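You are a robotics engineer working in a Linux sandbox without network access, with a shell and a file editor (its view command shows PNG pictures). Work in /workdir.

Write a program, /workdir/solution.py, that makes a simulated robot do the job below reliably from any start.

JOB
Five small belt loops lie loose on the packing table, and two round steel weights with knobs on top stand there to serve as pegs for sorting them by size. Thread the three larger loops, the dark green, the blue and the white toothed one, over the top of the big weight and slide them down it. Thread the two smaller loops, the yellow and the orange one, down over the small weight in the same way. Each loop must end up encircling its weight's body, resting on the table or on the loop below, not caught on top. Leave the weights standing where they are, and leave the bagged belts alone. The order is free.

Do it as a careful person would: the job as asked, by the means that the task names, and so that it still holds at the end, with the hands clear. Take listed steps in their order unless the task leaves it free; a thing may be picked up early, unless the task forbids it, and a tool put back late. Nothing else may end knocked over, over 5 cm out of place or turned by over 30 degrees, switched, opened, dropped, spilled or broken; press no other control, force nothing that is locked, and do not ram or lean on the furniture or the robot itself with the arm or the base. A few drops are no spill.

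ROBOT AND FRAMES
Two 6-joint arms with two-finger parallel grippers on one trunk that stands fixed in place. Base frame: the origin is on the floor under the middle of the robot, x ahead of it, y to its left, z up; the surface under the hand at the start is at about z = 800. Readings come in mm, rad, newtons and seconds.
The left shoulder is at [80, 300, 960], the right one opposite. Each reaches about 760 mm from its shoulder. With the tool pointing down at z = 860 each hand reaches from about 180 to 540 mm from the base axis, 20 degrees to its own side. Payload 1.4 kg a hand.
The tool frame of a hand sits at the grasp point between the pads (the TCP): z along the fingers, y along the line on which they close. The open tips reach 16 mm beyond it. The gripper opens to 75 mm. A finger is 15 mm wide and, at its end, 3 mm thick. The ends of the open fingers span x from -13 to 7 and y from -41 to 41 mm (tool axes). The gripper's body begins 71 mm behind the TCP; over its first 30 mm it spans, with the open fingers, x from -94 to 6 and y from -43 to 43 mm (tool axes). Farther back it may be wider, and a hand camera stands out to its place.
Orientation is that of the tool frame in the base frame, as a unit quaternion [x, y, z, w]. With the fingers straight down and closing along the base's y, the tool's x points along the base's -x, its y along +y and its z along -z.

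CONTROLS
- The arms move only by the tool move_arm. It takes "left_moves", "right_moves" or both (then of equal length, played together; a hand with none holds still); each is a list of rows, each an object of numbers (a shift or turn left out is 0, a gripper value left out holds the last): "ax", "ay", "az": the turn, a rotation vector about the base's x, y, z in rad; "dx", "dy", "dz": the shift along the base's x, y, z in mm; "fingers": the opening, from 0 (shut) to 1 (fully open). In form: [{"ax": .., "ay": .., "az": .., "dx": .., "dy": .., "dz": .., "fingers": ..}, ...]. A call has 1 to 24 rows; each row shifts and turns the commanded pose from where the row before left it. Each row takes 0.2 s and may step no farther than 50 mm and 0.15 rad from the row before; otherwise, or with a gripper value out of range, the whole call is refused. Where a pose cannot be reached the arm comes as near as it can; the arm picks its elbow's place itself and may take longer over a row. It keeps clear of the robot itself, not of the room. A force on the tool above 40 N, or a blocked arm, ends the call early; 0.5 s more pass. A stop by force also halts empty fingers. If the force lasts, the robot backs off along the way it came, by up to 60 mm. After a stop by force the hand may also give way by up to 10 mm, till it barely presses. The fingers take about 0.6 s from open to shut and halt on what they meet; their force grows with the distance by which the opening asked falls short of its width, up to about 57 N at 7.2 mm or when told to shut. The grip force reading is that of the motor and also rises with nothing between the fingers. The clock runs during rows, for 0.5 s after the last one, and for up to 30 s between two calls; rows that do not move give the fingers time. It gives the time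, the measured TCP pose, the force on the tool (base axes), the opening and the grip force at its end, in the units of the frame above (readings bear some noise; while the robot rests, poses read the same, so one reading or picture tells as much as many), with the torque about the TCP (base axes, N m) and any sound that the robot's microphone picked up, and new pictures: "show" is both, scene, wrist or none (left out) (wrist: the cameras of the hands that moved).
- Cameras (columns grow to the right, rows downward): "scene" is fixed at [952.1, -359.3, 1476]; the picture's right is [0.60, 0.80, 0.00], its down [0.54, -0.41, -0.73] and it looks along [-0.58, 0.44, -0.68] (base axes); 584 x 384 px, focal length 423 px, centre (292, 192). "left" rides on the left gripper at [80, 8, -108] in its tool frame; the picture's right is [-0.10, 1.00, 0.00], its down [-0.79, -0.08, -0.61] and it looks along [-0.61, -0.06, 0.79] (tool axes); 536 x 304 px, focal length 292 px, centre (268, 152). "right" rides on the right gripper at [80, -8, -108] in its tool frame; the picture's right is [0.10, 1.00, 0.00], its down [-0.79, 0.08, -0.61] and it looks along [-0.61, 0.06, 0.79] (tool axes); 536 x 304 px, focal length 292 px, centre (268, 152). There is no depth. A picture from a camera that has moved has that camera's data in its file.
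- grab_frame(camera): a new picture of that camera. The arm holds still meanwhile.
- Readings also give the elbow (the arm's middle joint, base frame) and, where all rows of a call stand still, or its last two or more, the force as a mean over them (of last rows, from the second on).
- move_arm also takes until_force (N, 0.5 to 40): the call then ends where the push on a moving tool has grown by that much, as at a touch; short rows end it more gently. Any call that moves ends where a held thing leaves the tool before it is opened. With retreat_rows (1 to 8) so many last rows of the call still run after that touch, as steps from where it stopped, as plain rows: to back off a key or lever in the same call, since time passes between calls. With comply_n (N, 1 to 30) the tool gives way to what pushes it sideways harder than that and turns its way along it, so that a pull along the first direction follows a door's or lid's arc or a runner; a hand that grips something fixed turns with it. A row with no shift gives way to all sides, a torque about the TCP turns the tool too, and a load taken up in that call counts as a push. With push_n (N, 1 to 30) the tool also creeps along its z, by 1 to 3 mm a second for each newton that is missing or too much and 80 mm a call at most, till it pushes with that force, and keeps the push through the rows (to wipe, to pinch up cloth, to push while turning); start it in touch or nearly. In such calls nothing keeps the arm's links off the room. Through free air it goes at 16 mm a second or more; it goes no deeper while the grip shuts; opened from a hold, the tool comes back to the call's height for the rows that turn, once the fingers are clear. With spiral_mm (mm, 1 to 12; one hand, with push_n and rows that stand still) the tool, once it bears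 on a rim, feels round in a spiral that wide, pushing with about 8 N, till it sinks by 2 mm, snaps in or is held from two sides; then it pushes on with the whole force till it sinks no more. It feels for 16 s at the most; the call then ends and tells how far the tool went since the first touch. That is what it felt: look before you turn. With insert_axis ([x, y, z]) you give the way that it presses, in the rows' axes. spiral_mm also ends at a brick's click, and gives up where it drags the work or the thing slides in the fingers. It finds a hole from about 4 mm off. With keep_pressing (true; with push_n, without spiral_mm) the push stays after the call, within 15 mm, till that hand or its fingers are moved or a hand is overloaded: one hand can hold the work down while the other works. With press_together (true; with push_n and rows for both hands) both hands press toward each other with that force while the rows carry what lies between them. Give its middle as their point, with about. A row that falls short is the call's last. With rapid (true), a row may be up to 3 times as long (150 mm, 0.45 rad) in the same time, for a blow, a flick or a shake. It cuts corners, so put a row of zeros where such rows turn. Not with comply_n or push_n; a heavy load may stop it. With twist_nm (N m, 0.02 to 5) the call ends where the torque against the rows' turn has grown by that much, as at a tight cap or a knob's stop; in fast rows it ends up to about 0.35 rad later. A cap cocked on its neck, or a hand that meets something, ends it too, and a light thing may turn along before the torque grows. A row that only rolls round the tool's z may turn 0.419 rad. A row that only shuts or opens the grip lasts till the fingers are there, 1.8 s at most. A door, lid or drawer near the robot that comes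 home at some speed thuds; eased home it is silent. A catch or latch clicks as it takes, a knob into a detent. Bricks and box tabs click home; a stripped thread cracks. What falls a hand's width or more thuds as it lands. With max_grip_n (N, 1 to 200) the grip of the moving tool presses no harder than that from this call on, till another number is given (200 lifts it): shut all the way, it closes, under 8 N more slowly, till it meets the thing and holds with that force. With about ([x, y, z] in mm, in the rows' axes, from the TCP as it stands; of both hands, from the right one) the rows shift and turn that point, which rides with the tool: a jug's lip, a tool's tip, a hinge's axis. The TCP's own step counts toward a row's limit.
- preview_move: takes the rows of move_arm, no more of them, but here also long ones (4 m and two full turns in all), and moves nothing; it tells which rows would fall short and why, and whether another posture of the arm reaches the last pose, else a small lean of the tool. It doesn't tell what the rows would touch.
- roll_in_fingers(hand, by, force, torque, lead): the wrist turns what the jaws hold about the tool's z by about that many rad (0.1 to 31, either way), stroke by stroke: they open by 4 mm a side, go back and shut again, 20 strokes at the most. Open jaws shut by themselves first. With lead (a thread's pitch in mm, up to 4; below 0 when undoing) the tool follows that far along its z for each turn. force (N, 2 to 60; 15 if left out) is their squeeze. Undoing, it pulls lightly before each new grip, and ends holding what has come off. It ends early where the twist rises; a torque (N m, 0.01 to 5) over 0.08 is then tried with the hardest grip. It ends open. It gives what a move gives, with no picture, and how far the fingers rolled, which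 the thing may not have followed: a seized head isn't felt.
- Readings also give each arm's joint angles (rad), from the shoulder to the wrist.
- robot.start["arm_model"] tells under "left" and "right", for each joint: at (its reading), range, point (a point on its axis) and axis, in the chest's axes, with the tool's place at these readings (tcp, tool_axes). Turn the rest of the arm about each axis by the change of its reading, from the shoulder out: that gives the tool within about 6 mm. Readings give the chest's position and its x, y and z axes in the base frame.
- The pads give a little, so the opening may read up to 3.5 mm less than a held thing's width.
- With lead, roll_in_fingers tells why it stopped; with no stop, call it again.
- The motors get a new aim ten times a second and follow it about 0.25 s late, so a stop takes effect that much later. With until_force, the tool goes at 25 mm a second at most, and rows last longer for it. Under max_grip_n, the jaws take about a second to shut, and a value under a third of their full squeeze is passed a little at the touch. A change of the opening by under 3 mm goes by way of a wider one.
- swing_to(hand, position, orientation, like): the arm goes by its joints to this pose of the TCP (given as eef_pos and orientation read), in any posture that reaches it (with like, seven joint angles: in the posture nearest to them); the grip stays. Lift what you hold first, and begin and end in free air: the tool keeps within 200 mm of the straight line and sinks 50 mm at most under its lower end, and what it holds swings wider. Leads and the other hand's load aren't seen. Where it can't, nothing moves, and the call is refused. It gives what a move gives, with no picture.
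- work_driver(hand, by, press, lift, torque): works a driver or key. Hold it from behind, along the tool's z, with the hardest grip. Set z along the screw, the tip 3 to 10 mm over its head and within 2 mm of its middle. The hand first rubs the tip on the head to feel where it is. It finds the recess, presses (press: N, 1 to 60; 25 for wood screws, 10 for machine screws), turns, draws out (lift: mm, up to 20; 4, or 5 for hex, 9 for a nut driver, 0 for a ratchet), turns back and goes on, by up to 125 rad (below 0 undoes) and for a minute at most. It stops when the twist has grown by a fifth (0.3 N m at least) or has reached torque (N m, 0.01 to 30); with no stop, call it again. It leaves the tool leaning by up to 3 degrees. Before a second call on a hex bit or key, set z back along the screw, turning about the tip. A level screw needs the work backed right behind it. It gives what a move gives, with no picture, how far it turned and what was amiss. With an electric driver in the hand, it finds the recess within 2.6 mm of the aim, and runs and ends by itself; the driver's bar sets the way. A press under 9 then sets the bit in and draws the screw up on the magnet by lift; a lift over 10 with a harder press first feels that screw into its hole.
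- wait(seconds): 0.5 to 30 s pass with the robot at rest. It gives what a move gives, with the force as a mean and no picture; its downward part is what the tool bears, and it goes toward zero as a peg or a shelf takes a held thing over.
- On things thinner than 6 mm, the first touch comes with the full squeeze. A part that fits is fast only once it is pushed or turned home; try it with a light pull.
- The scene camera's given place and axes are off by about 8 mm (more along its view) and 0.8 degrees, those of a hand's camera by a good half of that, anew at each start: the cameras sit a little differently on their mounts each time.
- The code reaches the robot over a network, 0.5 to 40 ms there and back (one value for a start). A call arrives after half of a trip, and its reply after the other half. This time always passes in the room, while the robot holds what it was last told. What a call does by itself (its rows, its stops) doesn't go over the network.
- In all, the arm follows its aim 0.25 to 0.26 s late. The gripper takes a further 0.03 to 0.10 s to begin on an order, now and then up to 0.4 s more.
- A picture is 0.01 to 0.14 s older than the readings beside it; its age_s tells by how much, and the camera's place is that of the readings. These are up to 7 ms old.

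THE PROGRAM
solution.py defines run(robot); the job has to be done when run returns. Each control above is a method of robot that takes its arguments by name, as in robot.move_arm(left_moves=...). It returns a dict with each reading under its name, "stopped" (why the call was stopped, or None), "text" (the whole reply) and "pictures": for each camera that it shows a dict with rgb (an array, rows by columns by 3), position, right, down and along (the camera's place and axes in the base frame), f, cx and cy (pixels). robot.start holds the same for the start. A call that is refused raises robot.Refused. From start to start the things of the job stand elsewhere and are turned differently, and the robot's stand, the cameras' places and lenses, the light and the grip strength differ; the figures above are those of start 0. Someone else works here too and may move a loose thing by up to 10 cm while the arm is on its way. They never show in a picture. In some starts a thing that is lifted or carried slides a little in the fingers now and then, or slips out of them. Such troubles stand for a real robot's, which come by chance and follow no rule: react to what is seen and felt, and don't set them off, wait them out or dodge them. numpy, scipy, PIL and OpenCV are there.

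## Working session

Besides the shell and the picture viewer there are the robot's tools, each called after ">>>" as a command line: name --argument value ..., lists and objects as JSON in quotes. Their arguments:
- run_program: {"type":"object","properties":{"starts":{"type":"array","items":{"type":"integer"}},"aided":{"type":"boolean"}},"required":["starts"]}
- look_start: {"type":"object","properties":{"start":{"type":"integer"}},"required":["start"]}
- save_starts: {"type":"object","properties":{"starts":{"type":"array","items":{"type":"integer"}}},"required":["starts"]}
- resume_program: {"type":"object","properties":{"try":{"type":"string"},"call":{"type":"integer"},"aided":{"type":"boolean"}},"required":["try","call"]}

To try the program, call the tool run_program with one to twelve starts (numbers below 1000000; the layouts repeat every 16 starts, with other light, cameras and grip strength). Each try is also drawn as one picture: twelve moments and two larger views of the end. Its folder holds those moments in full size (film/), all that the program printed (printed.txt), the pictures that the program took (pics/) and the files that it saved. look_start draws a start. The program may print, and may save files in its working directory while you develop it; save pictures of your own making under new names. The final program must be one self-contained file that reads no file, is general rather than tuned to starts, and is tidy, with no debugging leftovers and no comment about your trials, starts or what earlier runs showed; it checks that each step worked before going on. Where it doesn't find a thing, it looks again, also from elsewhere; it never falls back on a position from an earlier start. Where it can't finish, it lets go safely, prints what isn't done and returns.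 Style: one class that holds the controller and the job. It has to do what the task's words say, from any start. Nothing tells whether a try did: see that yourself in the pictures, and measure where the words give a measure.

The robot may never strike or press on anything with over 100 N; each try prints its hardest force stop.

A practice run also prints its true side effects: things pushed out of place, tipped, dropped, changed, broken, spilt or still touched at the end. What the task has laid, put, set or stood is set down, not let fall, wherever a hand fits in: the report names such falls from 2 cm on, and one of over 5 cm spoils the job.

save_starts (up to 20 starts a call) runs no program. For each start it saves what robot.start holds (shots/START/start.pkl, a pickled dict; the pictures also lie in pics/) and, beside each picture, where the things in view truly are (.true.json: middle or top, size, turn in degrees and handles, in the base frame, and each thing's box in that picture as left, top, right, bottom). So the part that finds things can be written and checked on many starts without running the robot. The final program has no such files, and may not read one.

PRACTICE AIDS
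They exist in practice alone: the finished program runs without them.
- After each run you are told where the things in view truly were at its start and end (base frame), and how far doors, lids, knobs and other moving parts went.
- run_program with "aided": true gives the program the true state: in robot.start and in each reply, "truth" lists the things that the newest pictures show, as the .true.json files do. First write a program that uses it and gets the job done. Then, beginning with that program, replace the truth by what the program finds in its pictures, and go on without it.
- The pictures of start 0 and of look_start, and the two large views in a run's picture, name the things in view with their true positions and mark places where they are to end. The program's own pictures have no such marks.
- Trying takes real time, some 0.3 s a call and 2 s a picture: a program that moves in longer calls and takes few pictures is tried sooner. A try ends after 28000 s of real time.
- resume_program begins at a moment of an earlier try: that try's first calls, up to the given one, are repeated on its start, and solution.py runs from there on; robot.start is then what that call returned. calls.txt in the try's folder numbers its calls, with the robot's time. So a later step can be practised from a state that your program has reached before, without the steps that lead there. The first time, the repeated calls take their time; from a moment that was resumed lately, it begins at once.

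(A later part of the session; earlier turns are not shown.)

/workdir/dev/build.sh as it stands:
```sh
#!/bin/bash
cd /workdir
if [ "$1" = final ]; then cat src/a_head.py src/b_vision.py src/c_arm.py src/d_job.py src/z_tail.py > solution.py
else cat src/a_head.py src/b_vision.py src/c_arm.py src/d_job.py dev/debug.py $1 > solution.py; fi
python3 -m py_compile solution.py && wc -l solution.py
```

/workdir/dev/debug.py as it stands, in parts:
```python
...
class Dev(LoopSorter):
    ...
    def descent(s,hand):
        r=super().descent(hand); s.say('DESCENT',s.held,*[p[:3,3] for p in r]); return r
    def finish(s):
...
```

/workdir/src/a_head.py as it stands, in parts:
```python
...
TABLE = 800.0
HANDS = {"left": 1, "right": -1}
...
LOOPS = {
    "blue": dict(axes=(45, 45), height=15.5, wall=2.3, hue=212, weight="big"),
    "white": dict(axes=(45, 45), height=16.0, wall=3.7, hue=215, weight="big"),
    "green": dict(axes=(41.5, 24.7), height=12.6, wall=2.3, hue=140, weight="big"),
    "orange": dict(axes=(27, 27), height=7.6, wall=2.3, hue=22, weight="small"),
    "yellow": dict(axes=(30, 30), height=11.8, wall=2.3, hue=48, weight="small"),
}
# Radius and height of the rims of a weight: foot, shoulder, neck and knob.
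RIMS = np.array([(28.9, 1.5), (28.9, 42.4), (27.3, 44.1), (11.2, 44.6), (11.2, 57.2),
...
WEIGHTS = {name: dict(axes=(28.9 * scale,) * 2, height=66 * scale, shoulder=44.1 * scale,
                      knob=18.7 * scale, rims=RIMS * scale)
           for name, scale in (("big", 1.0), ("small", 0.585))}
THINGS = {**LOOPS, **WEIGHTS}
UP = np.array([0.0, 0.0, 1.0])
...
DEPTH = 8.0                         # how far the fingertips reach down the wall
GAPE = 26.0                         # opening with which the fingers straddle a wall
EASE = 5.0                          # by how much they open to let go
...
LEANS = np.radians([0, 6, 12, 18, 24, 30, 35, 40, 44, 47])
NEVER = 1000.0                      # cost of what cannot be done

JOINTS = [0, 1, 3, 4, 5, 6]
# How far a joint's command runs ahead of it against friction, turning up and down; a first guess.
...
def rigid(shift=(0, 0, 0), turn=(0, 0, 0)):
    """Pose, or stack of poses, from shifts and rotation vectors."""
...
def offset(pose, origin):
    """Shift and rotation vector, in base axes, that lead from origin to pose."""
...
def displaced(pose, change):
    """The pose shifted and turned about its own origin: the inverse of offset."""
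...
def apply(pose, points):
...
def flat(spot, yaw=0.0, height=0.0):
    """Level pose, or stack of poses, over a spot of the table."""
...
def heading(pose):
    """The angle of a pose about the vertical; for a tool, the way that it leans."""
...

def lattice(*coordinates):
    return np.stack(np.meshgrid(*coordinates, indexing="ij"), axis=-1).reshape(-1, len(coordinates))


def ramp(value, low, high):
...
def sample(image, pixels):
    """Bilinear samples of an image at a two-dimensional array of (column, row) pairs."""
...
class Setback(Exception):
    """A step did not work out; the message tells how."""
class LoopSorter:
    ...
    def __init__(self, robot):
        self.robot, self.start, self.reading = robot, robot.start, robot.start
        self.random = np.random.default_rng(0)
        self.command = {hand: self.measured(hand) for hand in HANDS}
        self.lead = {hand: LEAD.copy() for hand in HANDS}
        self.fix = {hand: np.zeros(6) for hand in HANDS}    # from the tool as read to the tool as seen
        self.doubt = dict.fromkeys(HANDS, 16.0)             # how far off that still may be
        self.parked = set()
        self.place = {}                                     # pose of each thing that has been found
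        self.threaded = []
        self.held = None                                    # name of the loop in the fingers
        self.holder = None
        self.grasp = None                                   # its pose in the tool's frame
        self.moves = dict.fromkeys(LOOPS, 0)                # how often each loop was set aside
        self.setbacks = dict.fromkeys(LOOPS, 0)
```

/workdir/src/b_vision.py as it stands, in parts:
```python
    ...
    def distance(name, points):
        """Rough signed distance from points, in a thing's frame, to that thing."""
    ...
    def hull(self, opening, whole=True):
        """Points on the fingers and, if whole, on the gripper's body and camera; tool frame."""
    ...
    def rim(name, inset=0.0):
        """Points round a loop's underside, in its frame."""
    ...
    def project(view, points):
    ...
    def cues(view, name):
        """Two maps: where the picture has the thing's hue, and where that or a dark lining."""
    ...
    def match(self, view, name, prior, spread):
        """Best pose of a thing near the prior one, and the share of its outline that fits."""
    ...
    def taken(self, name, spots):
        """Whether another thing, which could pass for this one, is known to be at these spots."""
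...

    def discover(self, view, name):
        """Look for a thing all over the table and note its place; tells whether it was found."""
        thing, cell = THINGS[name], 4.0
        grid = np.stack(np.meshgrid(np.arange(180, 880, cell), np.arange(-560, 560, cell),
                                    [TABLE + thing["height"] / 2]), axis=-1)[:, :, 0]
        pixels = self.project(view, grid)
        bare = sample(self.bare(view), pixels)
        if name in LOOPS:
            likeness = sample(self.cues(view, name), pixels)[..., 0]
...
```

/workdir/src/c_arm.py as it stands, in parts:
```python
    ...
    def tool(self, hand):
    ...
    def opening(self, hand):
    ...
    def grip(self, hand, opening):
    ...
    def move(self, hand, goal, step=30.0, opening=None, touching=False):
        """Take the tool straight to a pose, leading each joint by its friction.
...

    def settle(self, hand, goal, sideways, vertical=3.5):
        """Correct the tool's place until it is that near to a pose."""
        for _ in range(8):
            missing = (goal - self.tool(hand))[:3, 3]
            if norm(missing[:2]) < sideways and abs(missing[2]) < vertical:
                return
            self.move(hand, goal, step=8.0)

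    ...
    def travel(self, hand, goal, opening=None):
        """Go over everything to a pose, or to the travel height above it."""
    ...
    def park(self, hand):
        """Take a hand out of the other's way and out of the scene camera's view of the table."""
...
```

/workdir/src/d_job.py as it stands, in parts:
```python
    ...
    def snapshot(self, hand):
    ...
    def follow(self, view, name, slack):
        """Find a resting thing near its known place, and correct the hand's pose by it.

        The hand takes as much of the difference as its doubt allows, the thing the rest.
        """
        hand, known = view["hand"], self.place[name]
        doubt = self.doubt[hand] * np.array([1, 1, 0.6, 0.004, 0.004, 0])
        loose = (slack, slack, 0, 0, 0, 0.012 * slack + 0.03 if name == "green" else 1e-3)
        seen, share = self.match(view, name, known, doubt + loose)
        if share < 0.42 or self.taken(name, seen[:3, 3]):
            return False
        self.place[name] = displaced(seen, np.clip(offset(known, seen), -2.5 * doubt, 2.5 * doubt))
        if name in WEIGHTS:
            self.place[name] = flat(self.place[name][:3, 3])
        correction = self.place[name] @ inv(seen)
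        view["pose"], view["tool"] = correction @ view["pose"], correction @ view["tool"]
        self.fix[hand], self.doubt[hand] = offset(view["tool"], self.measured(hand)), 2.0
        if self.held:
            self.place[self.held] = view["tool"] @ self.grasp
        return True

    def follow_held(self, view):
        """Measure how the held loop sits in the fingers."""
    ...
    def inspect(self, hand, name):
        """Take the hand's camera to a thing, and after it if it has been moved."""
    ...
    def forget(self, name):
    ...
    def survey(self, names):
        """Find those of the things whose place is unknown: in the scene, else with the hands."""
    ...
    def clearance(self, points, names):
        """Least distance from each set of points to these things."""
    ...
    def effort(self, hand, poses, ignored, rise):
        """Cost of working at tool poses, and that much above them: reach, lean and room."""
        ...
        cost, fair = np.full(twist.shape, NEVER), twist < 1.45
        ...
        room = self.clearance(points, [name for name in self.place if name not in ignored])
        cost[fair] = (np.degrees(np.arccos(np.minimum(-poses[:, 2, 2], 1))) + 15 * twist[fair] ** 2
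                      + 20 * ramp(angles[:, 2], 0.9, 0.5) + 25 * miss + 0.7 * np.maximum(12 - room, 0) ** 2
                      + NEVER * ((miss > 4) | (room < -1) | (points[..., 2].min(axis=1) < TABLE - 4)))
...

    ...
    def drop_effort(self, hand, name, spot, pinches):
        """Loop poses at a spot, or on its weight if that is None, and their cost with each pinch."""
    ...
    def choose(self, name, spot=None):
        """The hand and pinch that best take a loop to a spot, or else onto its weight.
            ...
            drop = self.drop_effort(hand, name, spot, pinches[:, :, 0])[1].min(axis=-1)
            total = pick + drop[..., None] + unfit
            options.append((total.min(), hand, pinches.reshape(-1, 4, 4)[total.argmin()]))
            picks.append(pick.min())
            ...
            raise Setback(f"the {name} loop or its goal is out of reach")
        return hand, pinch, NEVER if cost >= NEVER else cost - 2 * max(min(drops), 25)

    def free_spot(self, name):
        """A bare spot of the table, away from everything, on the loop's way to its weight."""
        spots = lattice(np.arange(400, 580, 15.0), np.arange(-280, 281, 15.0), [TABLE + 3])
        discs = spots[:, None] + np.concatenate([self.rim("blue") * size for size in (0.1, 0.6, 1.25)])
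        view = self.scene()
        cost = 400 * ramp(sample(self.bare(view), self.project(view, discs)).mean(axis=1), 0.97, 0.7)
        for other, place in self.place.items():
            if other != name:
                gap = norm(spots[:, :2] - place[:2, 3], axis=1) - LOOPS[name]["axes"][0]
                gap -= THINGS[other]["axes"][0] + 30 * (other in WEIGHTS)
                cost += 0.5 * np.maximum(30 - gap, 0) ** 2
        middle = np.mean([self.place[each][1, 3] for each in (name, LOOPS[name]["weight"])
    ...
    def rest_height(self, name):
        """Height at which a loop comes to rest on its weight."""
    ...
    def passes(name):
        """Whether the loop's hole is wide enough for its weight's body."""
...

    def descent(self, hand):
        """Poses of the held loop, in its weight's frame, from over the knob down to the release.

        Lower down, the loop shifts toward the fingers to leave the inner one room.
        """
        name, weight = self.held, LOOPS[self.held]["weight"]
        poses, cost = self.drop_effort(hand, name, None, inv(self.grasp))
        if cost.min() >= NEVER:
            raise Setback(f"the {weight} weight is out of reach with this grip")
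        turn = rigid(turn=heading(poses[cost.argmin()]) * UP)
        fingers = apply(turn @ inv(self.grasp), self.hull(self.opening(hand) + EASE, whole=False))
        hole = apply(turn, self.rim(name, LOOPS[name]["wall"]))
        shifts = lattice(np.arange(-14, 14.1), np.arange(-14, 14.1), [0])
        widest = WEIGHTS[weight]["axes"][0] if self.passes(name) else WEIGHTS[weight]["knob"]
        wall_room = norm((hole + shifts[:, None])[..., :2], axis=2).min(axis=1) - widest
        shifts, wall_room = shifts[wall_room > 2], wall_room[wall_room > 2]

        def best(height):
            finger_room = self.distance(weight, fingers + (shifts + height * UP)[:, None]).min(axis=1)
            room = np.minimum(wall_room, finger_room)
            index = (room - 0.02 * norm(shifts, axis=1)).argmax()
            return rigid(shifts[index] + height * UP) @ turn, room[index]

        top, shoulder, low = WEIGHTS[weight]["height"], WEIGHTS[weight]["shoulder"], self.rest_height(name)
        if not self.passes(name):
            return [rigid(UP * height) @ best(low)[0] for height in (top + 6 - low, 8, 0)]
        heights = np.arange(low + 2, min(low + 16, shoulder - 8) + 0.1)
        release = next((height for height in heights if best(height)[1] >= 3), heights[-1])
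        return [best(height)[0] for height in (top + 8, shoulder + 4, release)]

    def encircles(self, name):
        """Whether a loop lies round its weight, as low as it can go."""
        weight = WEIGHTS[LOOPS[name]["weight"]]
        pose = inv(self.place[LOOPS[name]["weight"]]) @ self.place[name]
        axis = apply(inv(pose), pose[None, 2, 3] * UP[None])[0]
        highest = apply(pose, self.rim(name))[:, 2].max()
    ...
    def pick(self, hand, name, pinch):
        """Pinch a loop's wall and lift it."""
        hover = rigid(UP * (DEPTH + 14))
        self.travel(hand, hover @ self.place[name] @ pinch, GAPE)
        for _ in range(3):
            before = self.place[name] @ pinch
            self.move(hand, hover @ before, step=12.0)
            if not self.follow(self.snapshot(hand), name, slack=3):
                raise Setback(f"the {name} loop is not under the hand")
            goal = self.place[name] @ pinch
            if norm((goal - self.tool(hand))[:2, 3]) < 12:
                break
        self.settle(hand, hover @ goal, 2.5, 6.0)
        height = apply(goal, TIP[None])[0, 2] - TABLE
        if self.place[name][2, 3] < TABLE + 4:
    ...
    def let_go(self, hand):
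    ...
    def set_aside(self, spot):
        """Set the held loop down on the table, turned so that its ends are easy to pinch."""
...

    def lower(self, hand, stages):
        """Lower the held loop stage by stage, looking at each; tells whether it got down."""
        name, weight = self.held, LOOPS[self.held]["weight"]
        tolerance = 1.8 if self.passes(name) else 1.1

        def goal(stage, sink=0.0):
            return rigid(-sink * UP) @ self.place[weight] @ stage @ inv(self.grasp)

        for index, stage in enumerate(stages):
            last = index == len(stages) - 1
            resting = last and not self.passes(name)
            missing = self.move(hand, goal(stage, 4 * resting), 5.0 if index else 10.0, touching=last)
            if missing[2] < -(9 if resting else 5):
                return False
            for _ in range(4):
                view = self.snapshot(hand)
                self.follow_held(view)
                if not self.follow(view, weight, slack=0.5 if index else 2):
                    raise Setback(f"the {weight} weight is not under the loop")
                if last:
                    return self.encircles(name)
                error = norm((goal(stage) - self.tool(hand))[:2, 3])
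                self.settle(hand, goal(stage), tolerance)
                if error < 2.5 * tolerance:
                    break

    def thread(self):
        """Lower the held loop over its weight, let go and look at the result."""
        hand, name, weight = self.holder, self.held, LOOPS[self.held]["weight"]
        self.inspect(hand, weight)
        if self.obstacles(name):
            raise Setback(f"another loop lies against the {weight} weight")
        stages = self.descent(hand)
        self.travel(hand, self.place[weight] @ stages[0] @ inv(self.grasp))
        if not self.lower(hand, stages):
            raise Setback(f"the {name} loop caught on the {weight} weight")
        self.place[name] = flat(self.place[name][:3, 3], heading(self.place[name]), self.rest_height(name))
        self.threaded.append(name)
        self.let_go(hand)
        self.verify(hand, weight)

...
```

View /workdir/view/s.png

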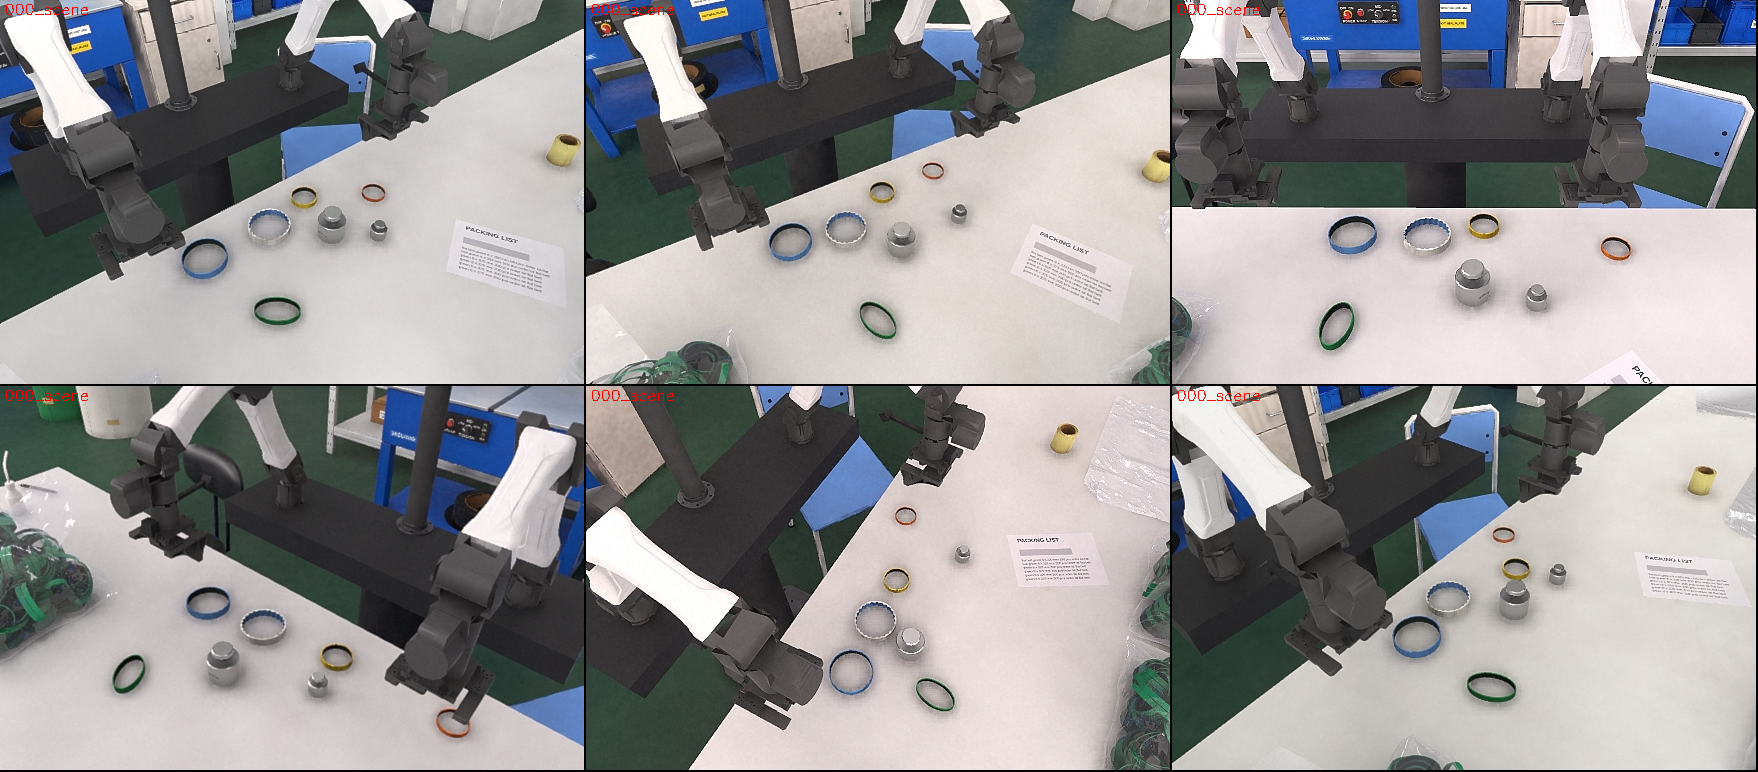

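```bash
cd /workdir; cp -r src dev/src_022; python3 - <<'E'
import re
def sub(path, old, new):
    s=open(path).read(); assert s.count(old)==1,(path,old[:50],s.count(old)); open(path,'w').write(s.replace(old,new))
A,B,C,D=['src/'+n for n in ('a_head.py','b_vision.py','c_arm.py','d_job.py')]
sub(A,'''    "green": dict(axes=(41.5, 24.7), height=12.6, wall=2.3, hue=140, weight="big"),
''','')
sub(A,'''hue=48, weight="small"),
''','''hue=48, weight="small"),
    "green": dict(axes=(41.5, 24.7), height=12.6, wall=2.3, hue=140, weight="big"),
''')
sub(A,'''NEVER = 1000.0                      # cost of what cannot be done
''','''NEVER = 1000.0                      # cost of what cannot be done
PATIENCE = 7                        # setbacks after which a loop is given up
''')
sub(A,'''        self.moves = dict''','''        self.attempts = 0                                   # tries at threading that are left to this grip
        self.moves = dict''')
sub(A,'''def lattice(''','''def tilt(pose):
    return np.arccos(np.minimum(np.abs(pose[..., 2, 2]), 1))


def lattice(''')

s=open(B).read()
i=s.index('    def discover(')
s=s[:i]+'''    def candidates(self, view, name):
        """The spots of the table that have most of a thing's colour, the likeliest first."""
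        thing, cell = THINGS[name], 4.0
        grid = np.stack(np.meshgrid(np.arange(180, 880, cell), np.arange(-560, 560, cell),
                                    [TABLE + thing["height"] / 2]), axis=-1)[:, :, 0]
        pixels = self.project(view, grid)
        bare = sample(self.bare(view), pixels)
        if name in LOOPS:
            likeness = sample(self.cues(view, name), pixels)[..., 0]
        else:
            _, saturation, value = cv2.split(sample(view["hsv"], pixels))
            level = cv2.morphologyEx(value, cv2.MORPH_CLOSE, np.ones((35, 35)))
            likeness = ramp(value / (level + 1e-3), 0.92, 0.7) * ramp(value, 0.25, 0.4)
            likeness *= ramp(saturation, 0.25, 0.12)
        size = thing["axes"][0] / cell
        inside = sample(np.ones_like(view["hsv"][..., 0]), pixels)
        around = (cv2.GaussianBlur(bare, (0, 0), size + 4)
                  / (cv2.GaussianBlur(inside, (0, 0), size + 4) + 1e-3))
        score = cv2.GaussianBlur(likeness, (0, 0), 0.8 * size) * ramp(around, 0.5, 0.8)
        score[self.taken(name, grid)] = 0
        spots, floor = [], max(0.01, 0.25 * score.max())
        while score.max() > floor:
            spots.append(grid.reshape(-1, 3)[score.argmax()])
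            score[norm(grid - spots[-1], axis=-1) < thing["axes"][0] + 20] = 0
        return spots

    def discover(self, view, name):
        """Look for a thing all over the table and note its place; tells whether it was found."""
        lift, lean = (8, 0.04) if view["hand"] else (4, 0.01)
        spread = [14, 14, lift, lean, lean, 0.3 if name == "green" else 1e-3]
        best = None, 0.0
        for spot in self.candidates(view, name):
            for yaw in np.arange(0, np.pi, np.pi / 6) if name == "green" else [0]:
                fit = self.match(view, name, flat(spot, yaw), spread)
                if fit[1] > best[1] and not self.taken(name, fit[0][:3, 3]):
                    best = fit
            if best[1] > 0.6:
                break
        if best[1] > 0.45:
            self.place[name] = flat(best[0][:3, 3], heading(best[0]))
        return best[1] > 0.45
'''
open(B,'w').write(s)

sub(C,'''    def settle(self, hand, goal, sideways, vertical=3.5):''','''    def settle(self, hand, goal, sideways, vertical):''')
sub(C,'''        for _ in range(8):
            missing = (goal''','''        for _ in range(6):
            missing = (goal''')

sub(D,'''        self.place[name] = displaced(seen, np.clip(offset(known, seen), -2.5 * doubt, 2.5 * doubt))
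''','''        if norm((seen - known)[:2, 3]) > 42:
            doubt[:2] = 0
        self.place[name] = displaced(seen, np.clip(offset(known, seen), -2.5 * doubt, 2.5 * doubt))
''')
sub(D,'''        cost[fair] = (np.degrees(np.arccos(np.minimum(-poses[:, 2, 2], 1))) + 15 * twist[fair] ** 2
                      + 20 * ramp(angles[:, 2], 0.9, 0.5) + 25''','''        cost[fair] = (np.degrees(tilt(poses)) + 15 * twist[fair] ** 2
                      + 30 * ramp(angles[:, 2], 1.05, 0.5) + 25''')
sub(D,'''            total = pick + drop[..., None] + unfit
''','''            total = pick + drop[..., None] + unfit + 20 * (self.parked == {hand})
''')
sub(D,'''cost - 2 * max(min(drops), 25)
''','''cost - 2 * max(min(drops), 25)

    def plan(self, name, aside):
        """Hand and pinch for a loop, and whether it first has to be set aside for a better grip."""
        if not aside:
            hand, pinch, excess = self.choose(name)
            if excess < (50 if name == "green" and not self.moves[name] else NEVER):
                return hand, pinch, False
        hand, pinch, excess = self.choose(name, self.free_spot(name))
        if excess >= NEVER or self.moves[name] > 4:
            raise Setback(f"there is no way to move the {name} loop")
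        return hand, pinch, True
''')
s=open(D).read()
i=s.index('    def descent('); j=s.index('    def encircles(')
s=s[:i]+'''    def descent(self, hand):
        """Stages for the held loop from over the knob down to the release.

        Each is a pose in the weight's frame and the room there is to either side. Lower
        down, the loop shifts toward the fingers to leave the inner one room.
        """
        name, weight = self.held, LOOPS[self.held]["weight"]
        poses, cost = self.drop_effort(hand, name, None, inv(self.grasp))
        if cost.min() >= NEVER:
            raise Setback(f"the {weight} weight is out of reach with this grip")
        turn = rigid(turn=heading(poses[cost.argmin()]) * UP)
        fingers = apply(turn @ inv(self.grasp), self.hull(self.opening(hand) + EASE, whole=False))
        hole = apply(turn, self.rim(name, LOOPS[name]["wall"]))
        shifts = lattice(np.arange(-14, 14.1), np.arange(-14, 14.1), [0])
        widest = WEIGHTS[weight]["axes"][0] if self.passes(name) else WEIGHTS[weight]["knob"]
        wall_room = norm((hole + shifts[:, None])[..., :2], axis=2).min(axis=1) - widest
        shifts, wall_room = shifts[wall_room > 2], wall_room[wall_room > 2]
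        walls = apply(self.place[weight], apply(turn, self.rim(name)) + shifts[:, None])
        foreign = [other for other in self.place if LOOPS.get(other, {}).get("weight", other) != weight]

        def best(height):
            finger_room = self.distance(weight, fingers + (shifts + height * UP)[:, None]).min(axis=1)
            room = np.min([wall_room, finger_room, self.clearance(walls + height * UP, foreign)], axis=0)
            index = (room - 0.02 * norm(shifts, axis=1)).argmax()
            return rigid(shifts[index] + height * UP) @ turn, room[index]

        top, shoulder, low = WEIGHTS[weight]["height"], WEIGHTS[weight]["shoulder"], self.rest_height(name)
        if not self.passes(name):
            pose, room = best(low)
            return [(rigid(UP * height) @ pose, room) for height in (top + 8 - low, 8, 0)]
        heights = np.arange(low + 3, min(low + 12, shoulder - 8) + 0.1)
        release = next((height for height in heights if best(height)[1] >= 3), heights[-1])
        return [best(height) for height in (top + 8, shoulder + 5, release)]

'''+s[j:]
i=s.index('    def lower(')
s=s[:i]+'''    def lower(self, hand, stages):
        """Lower the held loop stage by stage, looking at each; tells whether it got down."""
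        name, weight = self.held, LOOPS[self.held]["weight"]

        def goal(stage, sink=0.0):
            return rigid(-sink * UP) @ self.place[weight] @ stage @ inv(self.grasp)

        for index, (stage, room) in enumerate(stages):
            last = index == len(stages) - 1
            resting = last and not self.passes(name)
            missing = self.move(hand, goal(stage, 4 * resting), 6.0 if index else 10.0, touching=last)
            if index and missing[2] < -(10 if resting else 7):
                return False
            for _ in range(4):
                view = self.snapshot(hand)
                self.follow_held(view)
                if not self.follow(view, weight, slack=0.5 if index else 2):
                    raise Setback(f"the {weight} weight is not under the loop")
                if last:
                    return self.encircles(name)
                error = norm((goal(stage) - self.tool(hand))[:2, 3])
                self.settle(hand, goal(stage), max(1.3, 0.35 * room), 5.0)
                if error < max(3, 0.8 * room):
                    break

    def thread(self):
        """Lower the held loop over its weight, let go and look at the result."""
        hand, name, weight = self.holder, self.held, LOOPS[self.held]["weight"]
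        self.inspect(hand, weight)
        if self.obstacles(name):
            self.attempts = 0
            raise Setback(f"another loop lies against the {weight} weight")
        stages = self.descent(hand)
        self.travel(hand, self.place[weight] @ stages[0][0] @ inv(self.grasp))
        if not self.lower(hand, stages):
            raise Setback(f"the {name} loop caught on the {weight} weight")
        self.place[name] = flat(self.place[name][:3, 3], heading(self.place[name]), self.rest_height(name))
        self.threaded.append(name)
        self.let_go(hand)
        self.verify(hand, name)

    def verify(self, hand, name):
        """Look whether a loop that was put on its weight lies round it, and those below still do."""
        weight = LOOPS[name]["weight"]
        view = self.inspect(hand, weight)
        spread = (4, 4, 4, 0.08, 0.08, 0.1 if name == "green" else 1e-3)
        self.place[name], share = self.match(view, name, self.place[name], spread)
        astray = [other for other in self.threaded if LOOPS[other]["weight"] == weight
                  and (other == name and share < 0.35 or not self.encircles(other))]
        for other in astray:
            self.threaded.remove(other)
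            self.forget(other)
        if astray:
            raise Setback(f"not round the {weight} weight: " + ", ".join(astray))

    def fetch(self, name):
        """Pick up a loop, or first one that lies in its way."""
        self.survey([name, LOOPS[name]["weight"]])
        obstacles, aside = self.obstacles(name), False
        if obstacles:
            name = obstacles[0]
            aside = not (self.passes(name) and LOOPS[name]["weight"] in self.place) or self.obstacles(name)
        hand = self.plan(name, aside)[0]
        self.inspect(hand, name)
        if not aside and self.encircles(name):
            self.threaded.append(name)
            return
        hand, pinch, aside = self.plan(name, aside)
        if hand in self.parked:
            self.inspect(hand, name)
        self.attempts = 0 if aside else 3
        self.pick(hand, name, pinch)

    def advance(self, name):
        """Do the next thing that brings a loop nearer to its weight."""
        if not self.held:
            self.fetch(name)
        elif self.attempts and LOOPS[name]["weight"] in self.place:
            self.attempts -= 1
            self.thread()
        else:
            self.set_aside(self.free_spot(name))

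    def report(self):
        for name, loop in LOOPS.items():
            if name not in self.threaded:
                print(f"Not done: the {name} loop is not on the {loop['weight']} weight.")
            elif self.passes(name):
                print(f"Done: the {name} loop lies round the body of the {loop['weight']} weight.")
            else:
                print(f"Not done in full: the {name} loop lies round the neck of the {loop['weight']} "
                      "weight, on its shoulder. Its hole is narrower than the body.")

    def run(self):
        for _ in range(70):
            waiting = [name for name in LOOPS if name not in self.threaded and self.setbacks[name] < PATIENCE]
            if not (self.held or waiting):
                break
            name = self.held or waiting[0]
            try:
                self.advance(name)
            except (Setback, self.robot.Refused) as setback:
                print(f"Setback: {setback}.")
                self.setbacks[name] += 1
        for hand in HANDS:
            self.park(hand)
        self.report()
'''
open(D,'w').write(s)
sub(D,'''        hover = rigid(UP * (DEPTH + 14))
        self.travel(hand, hover @ self.place[name] @ pinch, GAPE)
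        for _ in range(3):
            before = self.place[name] @ pinch
            self.move(hand, hover @ before, step=12.0)
            if not self.follow(self.snapshot(hand), name, slack=3):
                raise Setback(f"the {name} loop is not under the hand")
            goal = self.place[name] @ pinch
            if norm((goal - self.tool(hand))[:2, 3]) < 12:
                break
        self.settle(hand, hover @ goal, 2.5, 6.0)
''','''        hover = rigid(UP * (DEPTH + 14)) @ pinch
        self.travel(hand, self.place[name] @ hover, GAPE)
        for _ in range(3):
            self.move(hand, self.place[name] @ hover, step=12.0)
            if not self.follow(self.snapshot(hand), name, slack=3):
                raise Setback(f"the {name} loop is not under the hand")
            if norm((self.place[name] @ hover - self.tool(hand))[:2, 3]) < 12:
                break
        self.settle(hand, self.place[name] @ hover, 3.0, 7.0)
        goal = self.place[name] @ pinch
''')
sub('dev/debug.py','*[p[:3,3] for p in r]','*[(p[:3,3],round(float(q),1)) for p,q in r]')
E
dev/build.sh; cat dev/t_plan.py
```

```text
1036 solution.py
import sys,pickle,json,glob,time
sys.path.insert(0,'.'); from solution import *
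class R: pass
for s in range(16):
    r=R(); r.start=pickle.load(open('shots/%d/start.pkl'%s,'rb')); S=LoopSorter(r)
    for t in json.load(open(glob.glob('shots/%d/pics/*scene*.true.json'%s)[0]))['things']:
        if tkey(t): S.place[tkey(t)]=flat(t['centre'],np.radians(t['yaw']))
    out=[]; t0=time.time()
    for k in LOOPS:
        if k not in S.place: continue
        ob=S.obstacles(k)
        try:
            h,p,e=S.choose(k); S.held=k; S.holder=h; S.grasp=inv(p); S.reading=dict(r.start); S.reading[h+'_opening']=2.3
            d=S.descent(h)[-1][:3,3] if e<NEVER else None
            out.append('%s %s L%.0f e%.0f %s%s'%(k[:2],h[0],np.degrees(np.arccos(min(1,-p[2,2]))),e,d is not None and '%.0f/%.0f'%(norm(d[:2]),d[2]),ob or ''))
        except Setback as e: out.append(k+' '+str(e))
        S.threaded.append(k); S.place[k]=flat(S.place[LOOPS[k]['weight']][:3,3])
    print(s,' | '.join(out),'%.0fs'%(time.time()-t0))
```

```bash
cd /workdir; sed -i 's/S.descent(h)\[-1\]\[:3,3\]/S.descent(h)[-1][0][:3,3]/' dev/t_plan.py; python3 dev/t_plan.py
```

```text
0 bl r L35 e22 10/3 | wh l L24 e-1 6/18 | or l L30 e-0 5/12 | ye l L30 e-0 5/11 | gr r L35 e25 2/44 1s
1 bl r L35 e-2 10/3 | wh r L35 e-2 6/18 | or l L18 e-3 5/12 | ye l L18 e-3 5/11 | gr r L47 e205 0/44 1s
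2 bl r L30 e-4 10/3 | wh r L30 e-4 6/18 | or l L0 e-37 5/12 | ye l L6 e-35 4/11 | gr r L30 e3 0/44 1s
3 bl r L24 e-2 9/7 | wh r L24 e-2 6/18 | or l L0 e-46 5/12 | ye l L0 e-46 6/11 | gr r L24 e1 0/44 1s
4 bl l L24 e4 11/4 | wh l L24 e-1 6/18 | or l L18 e-7 5/12 | ye l L18 e-7 5/11 | gr r L47 e49 0/44 1s
5 bl r L35 e8 10/3 | wh l L35 e-1 6/18 | or l L18 e-14 5/12 | ye l L18 e-14 5/11 | gr r L35 e10 2/44 1s
6 bl r L35 e-4 10/3 | wh r L35 e-4 6/18 | or l L35 e-4 5/12 | ye l L35 e-4 5/11 | gr r L35 e-3 1/44 2s
7 bl r L24 e-1 11/4 | wh r L24 e-1 6/18 | or l L0 e-45 5/12 | ye l L0 e-45 6/11 | gr r L35 e20 0/44 1s
8 bl r L0 e-32 10/10 | wh r L0 e-31 7/18 | or l L0 e-50 5/12 | ye l L0 e-50 6/11 | gr r L12 e-25 0/44 1s
9 bl r L40 e-3 9/3 | wh r L40 e-3 6/18 | or l L24 e-6 5/12 | ye l L24 e-1 5/11 | gr r L47 e9 0/44 2s
10 bl r L30 e-2 11/3['white'] | wh r L30 e-2 6/18 | or l L24 e-3 5/12 | ye l L24 e-4 5/11 | gr r L44 e36 0/44 1s
11 bl l L24 e3 11/5 | wh l L0 e-35 6/18 | or l L0 e-50 5/12 | ye l L0 e-50 6/11 | gr r L30 e35 2/44 1s
12 bl r L30 e13 10/3 | wh l L24 e-4 6/18 | or l L12 e-19 5/12 | ye l L12 e-19 5/11 | gr r L30 e15 2/44 1s
13 bl r L35 e3 10/3 | wh l L30 e-4 6/18 | or l L24 e-2 5/12 | ye l L24 e-2 5/11 | gr r L35 e11 0/44 1s
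14 bl l L40 e-4 9/3 | wh l L40 e-4 6/18 | or l L24 e-2 5/12 | ye l L24 e-2 5/11 | gr r L44 e0 2/44 1s
15 bl l L35 e0 10/3 | wh l L35 e0 6/18 | or l L0 e-49 5/12 | ye l L0 e-49 6/11 | gr r L47 e25 2/44 1s
```

>>> run_program --starts '[1,2,3,4,9,10]' --aided true

```text
start 1: the program ran to its end; ended at 249 s after 155 calls; force stops 0; side effects: none; picture: runs/023_start1/film.png
truly, at the start (base frame, mm): 60 mm flat belt middle [421.0, 39.0, 806.0], turned -113.0 degrees; check weight middle [570.0, 154.0, 819.0], turned 45.0 degrees; 54 mm flat belt middle [417.0, 187.0, 804.0], turned -151.0 degrees; 90 mm timing belt middle [481.0, -84.0, 808.0], turned 81.0 degrees; check weight middle [575.0, 0.0, 833.0], turned -15.0 degrees; 90 mm flat belt middle [454.0, -203.0, 808.0], turned 110.0 degrees; green belt middle [699.0, -123.0, 806.0], turned 17.0 degrees; packing list middle [790.0, 280.0, 800.0], its own corners [[736.0, 163.0, 800.0], [918.0, 268.0, 801.0], [844.0, 397.0, 800.0], [662.0, 292.0, 800.0]], 100% lying open
truly, at the end (base frame, mm): 60 mm flat belt middle [562.0, 150.0, 814.0], turned -89.0 degrees; check weight middle [566.0, 155.0, 819.0], turned 49.0 degrees; 54 mm flat belt middle [565.0, 157.0, 804.0], turned -135.0 degrees; 90 mm timing belt middle [569.0, 3.0, 824.0], turned 91.0 degrees; check weight middle [575.0, 0.0, 833.0], turned -15.0 degrees; 90 mm flat belt middle [573.0, -7.0, 808.0], turned 131.0 degrees; green belt middle [578.0, -4.0, 850.0], turned -51.0 degrees
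Done: the blue loop lies round the body of the big weight.
Done: the white loop lies round the body of the big weight.
Done: the orange loop lies round the body of the small weight.
Done: the yellow loop lies round the body of the small weight.
Not done in full: the green loop lies round the neck of the big weight, on its shoulder. Its hole is narrower than the body.

start 2: the program ran to its end; ended at 243 s after 150 calls; force stops 0; side effects: none; picture: runs/023_start2/film.png
truly, at the start (base frame, mm): 60 mm flat belt middle [427.0, 34.0, 806.0], turned 92.0 degrees; check weight middle [504.0, 163.0, 819.0], turned -102.0 degrees; 54 mm flat belt middle [396.0, 230.0, 804.0], turned -111.0 degrees; 90 mm timing belt middle [444.0, -66.0, 808.0], turned 154.0 degrees; check weight middle [565.0, -44.0, 833.0], turned -178.0 degrees; 90 mm flat belt middle [414.0, -203.0, 808.0], turned -35.0 degrees; green belt middle [566.0, -146.0, 806.0], turned 33.0 degrees; packing list middle [790.0, 280.0, 800.0], its own corners [[736.0, 163.0, 800.0], [918.0, 268.0, 801.0], [844.0, 397.0, 800.0], [662.0, 292.0, 800.0]], 100% lying open
truly, at the end (base frame, mm): 60 mm flat belt middle [502.0, 166.0, 814.0], turned 130.0 degrees; check weight middle [502.0, 161.0, 819.0], turned -102.0 degrees; 54 mm flat belt middle [501.0, 163.0, 804.0], turned -74.0 degrees; 90 mm timing belt middle [568.0, -49.0, 824.0], turned 140.0 degrees; check weight middle [565.0, -44.0, 833.0], turned -178.0 degrees; 90 mm flat belt middle [558.0, -40.0, 808.0], turned -21.0 degrees; green belt middle [565.0, -46.0, 850.0], turned 69.0 degrees
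Setback: the orange loop caught on the small weight.
Setback: the orange loop caught on the small weight.
Done: the blue loop lies round the body of the big weight.
Done: the white loop lies round the body of the big weight.
Done: the orange loop lies round the body of the small weight.
Done: the yellow loop lies round the body of the small weight.
Not done in full: the green loop lies round the neck of the big weight, on its shoulder. Its hole is narrower than the body.

start 3: the program ran to its end; ended at 514 s after 345 calls; force stops 0; side effects: none; picture: runs/023_start3/film.png
truly, at the start (base frame, mm): 60 mm flat belt middle [376.0, 67.0, 806.0], turned 85.0 degrees; check weight middle [487.0, 179.0, 819.0], turned -52.0 degrees; 54 mm flat belt middle [354.0, 241.0, 804.0], turned -20.0 degrees; 90 mm timing belt middle [408.0, -72.0, 808.0], turned -27.0 degrees; check weight middle [544.0, -75.0, 833.0], turned 95.0 degrees; 90 mm flat belt middle [432.0, -201.0, 808.0], turned -35.0 degrees; green belt middle [594.0, -248.0, 806.0], turned -85.0 degrees; packing list middle [740.0, 280.0, 800.0], its own corners [[686.0, 163.0, 800.0], [868.0, 268.0, 801.0], [794.0, 397.0, 800.0], [612.0, 292.0, 800.0]], 100% lying open; bag of belts middle [701.0, -562.0, 890.0], turned 93.0 degrees
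truly, at the end (base frame, mm): 60 mm flat belt middle [488.0, 186.0, 806.0], turned 112.0 degrees; check weight middle [487.0, 179.0, 819.0], turned -52.0 degrees; 54 mm flat belt middle [387.0, 229.0, 804.0], turned 164.0 degrees; 90 mm timing belt middle [543.0, -81.0, 824.0], turned -42.0 degrees; check weight middle [544.0, -75.0, 833.0], turned 95.0 degrees; 90 mm flat belt middle [544.0, -74.0, 808.0], turned -35.0 degrees; green belt middle [416.0, -95.0, 806.0], turned -53.0 degrees
Setback: the orange loop is not under the hand.
Setback: the orange loop caught on the small weight.
Setback: the orange loop caught on the small weight.
Setback: the orange loop caught on the small weight.
Setback: the orange loop caught on the small weight.
Setback: the orange loop caught on the small weight.
Setback: the orange loop caught on the small weight.
Setback: the green loop caught on the big weight.
Setback: the green loop caught on the big weight.
Setback: the green loop caught on the big weight.
Setback: the green loop caught on the big weight.
Setback: the green loop caught on the big weight.
Setback: the green loop caught on the big weight.
Setback: the green loop caught on the big weight.
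Setback: the green loop caught on the big weight.
Setback: the green loop caught on the big weight.
Done: the blue loop lies round the body of the big weight.
Done: the white loop lies round the body of the big weight.
Not done: the orange loop is not on the small weight.
Done: the yellow loop lies round the body of the small weight.
Not done: the green loop is not on the big weight.

start 4: the program ran to its end; ended at 384 s after 247 calls; force stops 0; side effects: none; picture: runs/023_start4/film.png
truly, at the start (base frame, mm): 60 mm flat belt middle [391.0, 122.0, 806.0], turned -33.0 degrees; check weight middle [575.0, 204.0, 819.0], turned -29.0 degrees; 54 mm flat belt middle [449.0, 365.0, 804.0], turned -152.0 degrees; 90 mm timing belt middle [422.0, 14.0, 808.0], turned -71.0 degrees; check weight middle [553.0, 99.0, 833.0], turned 131.0 degrees; 90 mm flat belt middle [418.0, -128.0, 808.0], turned -91.0 degrees; green belt middle [624.0, -116.0, 806.0], turned -7.0 degrees; packing list middle [790.0, 330.0, 800.0], its own corners [[736.0, 213.0, 800.0], [918.0, 318.0, 801.0], [844.0, 447.0, 800.0], [662.0, 342.0, 800.0]], 100% lying open; bag of belts middle [751.0, -512.0, 890.0], turned 93.0 degrees
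truly, at the end (base frame, mm): 60 mm flat belt middle [576.0, 212.0, 814.0], turned -19.0 degrees; check weight middle [577.0, 205.0, 819.0], turned -30.0 degrees; 54 mm flat belt middle [576.0, 201.0, 804.0], turned -94.0 degrees; 90 mm timing belt middle [551.0, 105.0, 824.0], turned -58.0 degrees; check weight middle [553.0, 99.0, 833.0], turned 131.0 degrees; 90 mm flat belt middle [554.0, 105.0, 808.0], turned -69.0 degrees; green belt middle [550.0, 101.0, 850.0], turned -14.0 degrees
Setback: the orange loop caught on the small weight.
Setback: the orange loop caught on the small weight.
Setback: the orange loop caught on the small weight.
Setback: the orange loop caught on the small weight.
Setback: the orange loop caught on the small weight.
Setback: the orange loop caught on the small weight.
Setback: the green loop caught on the big weight.
Done: the blue loop lies round the body of the big weight.
Done: the white loop lies round the body of the big weight.
Done: the orange loop lies round the body of the small weight.
Done: the yellow loop lies round the body of the small weight.
Not done in full: the green loop lies round the neck of the big weight, on its shoulder. Its hole is narrower than the body.

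start 9: the program ran to its end; ended at 234 s after 149 calls; force stops 0; side effects: none; picture: runs/023_start9/film.png
truly, at the start (base frame, mm): 60 mm flat belt middle [581.0, 111.0, 806.0], turned -148.0 degrees; check weight middle [605.0, 237.0, 819.0], turned -44.0 degrees; 54 mm flat belt middle [469.0, 342.0, 804.0], turned -47.0 degrees; 90 mm timing belt middle [499.0, 4.0, 808.0], turned 164.0 degrees; check weight middle [606.0, -30.0, 833.0], turned 74.0 degrees; 90 mm flat belt middle [459.0, -124.0, 808.0], turned 170.0 degrees; green belt middle [698.0, -137.0, 806.0], turned -115.0 degrees
truly, at the end (base frame, mm): 60 mm flat belt middle [605.0, 236.0, 814.0], turned -122.0 degrees; check weight middle [609.0, 230.0, 819.0], turned -44.0 degrees; 54 mm flat belt middle [608.0, 233.0, 804.0], turned -59.0 degrees; 90 mm timing belt middle [601.0, -26.0, 824.0], turned 159.0 degrees; check weight middle [606.0, -30.0, 833.0], turned 74.0 degrees; 90 mm flat belt middle [602.0, -38.0, 808.0], turned 177.0 degrees; green belt middle [608.0, -31.0, 850.0], turned -99.0 degrees
Setback: the orange loop caught on the small weight.
Setback: the green loop caught on the big weight.
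Done: the blue loop lies round the body of the big weight.
Done: the white loop lies round the body of the big weight.
Done: the orange loop lies round the body of the small weight.
Done: the yellow loop lies round the body of the small weight.
Not done in full: the green loop lies round the neck of the big weight, on its shoulder. Its hole is narrower than the body.

start 10: the program ran to its end; ended at 234 s after 145 calls; force stops 0; side effects: none; picture: runs/023_start10/film.png
truly, at the start (base frame, mm): 60 mm flat belt middle [483.0, 44.0, 806.0], turned 32.0 degrees; check weight middle [590.0, 176.0, 819.0], turned -81.0 degrees; 54 mm flat belt middle [417.0, 225.0, 804.0], turned -140.0 degrees; 90 mm timing belt middle [490.0, -70.0, 808.0], turned -83.0 degrees; check weight middle [581.0, -89.0, 833.0], turned 178.0 degrees; 90 mm flat belt middle [501.0, -193.0, 808.0], turned -29.0 degrees; green belt middle [670.0, -154.0, 806.0], turned -6.0 degrees; packing list middle [790.0, 280.0, 800.0], its own corners [[736.0, 163.0, 800.0], [918.0, 268.0, 801.0], [844.0, 397.0, 800.0], [662.0, 292.0, 800.0]], 100% lying open
truly, at the end (base frame, mm): 60 mm flat belt middle [587.0, 179.0, 814.0], turned 58.0 degrees; check weight middle [590.0, 172.0, 819.0], turned -80.0 degrees; 54 mm flat belt middle [589.0, 176.0, 804.0], turned -125.0 degrees; 90 mm timing belt middle [574.0, -88.0, 808.0], turned -77.0 degrees; check weight middle [581.0, -89.0, 833.0], turned 178.0 degrees; 90 mm flat belt middle [574.0, -90.0, 824.0], turned -13.0 degrees; green belt middle [412.0, 131.0, 806.0], turned -30.0 degrees
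Setback: the orange loop caught on the small weight.
Setback: the right hand did not get where it was sent.
Setback: the right hand did not get where it was sent.
Setback: the right hand did not get where it was sent.
Setback: the green loop or its goal is out of reach.
Setback: the green loop or its goal is out of reach.
Setback: the green loop or its goal is out of reach.
Setback: the green loop or its goal is out of reach.
Done: the blue loop lies round the body of the big weight.
Done: the white loop lies round the body of the big weight.
Done: the orange loop lies round the body of the small weight.
Done: the yellow loop lies round the body of the small weight.
Not done: the green loop is not on the big weight.
```

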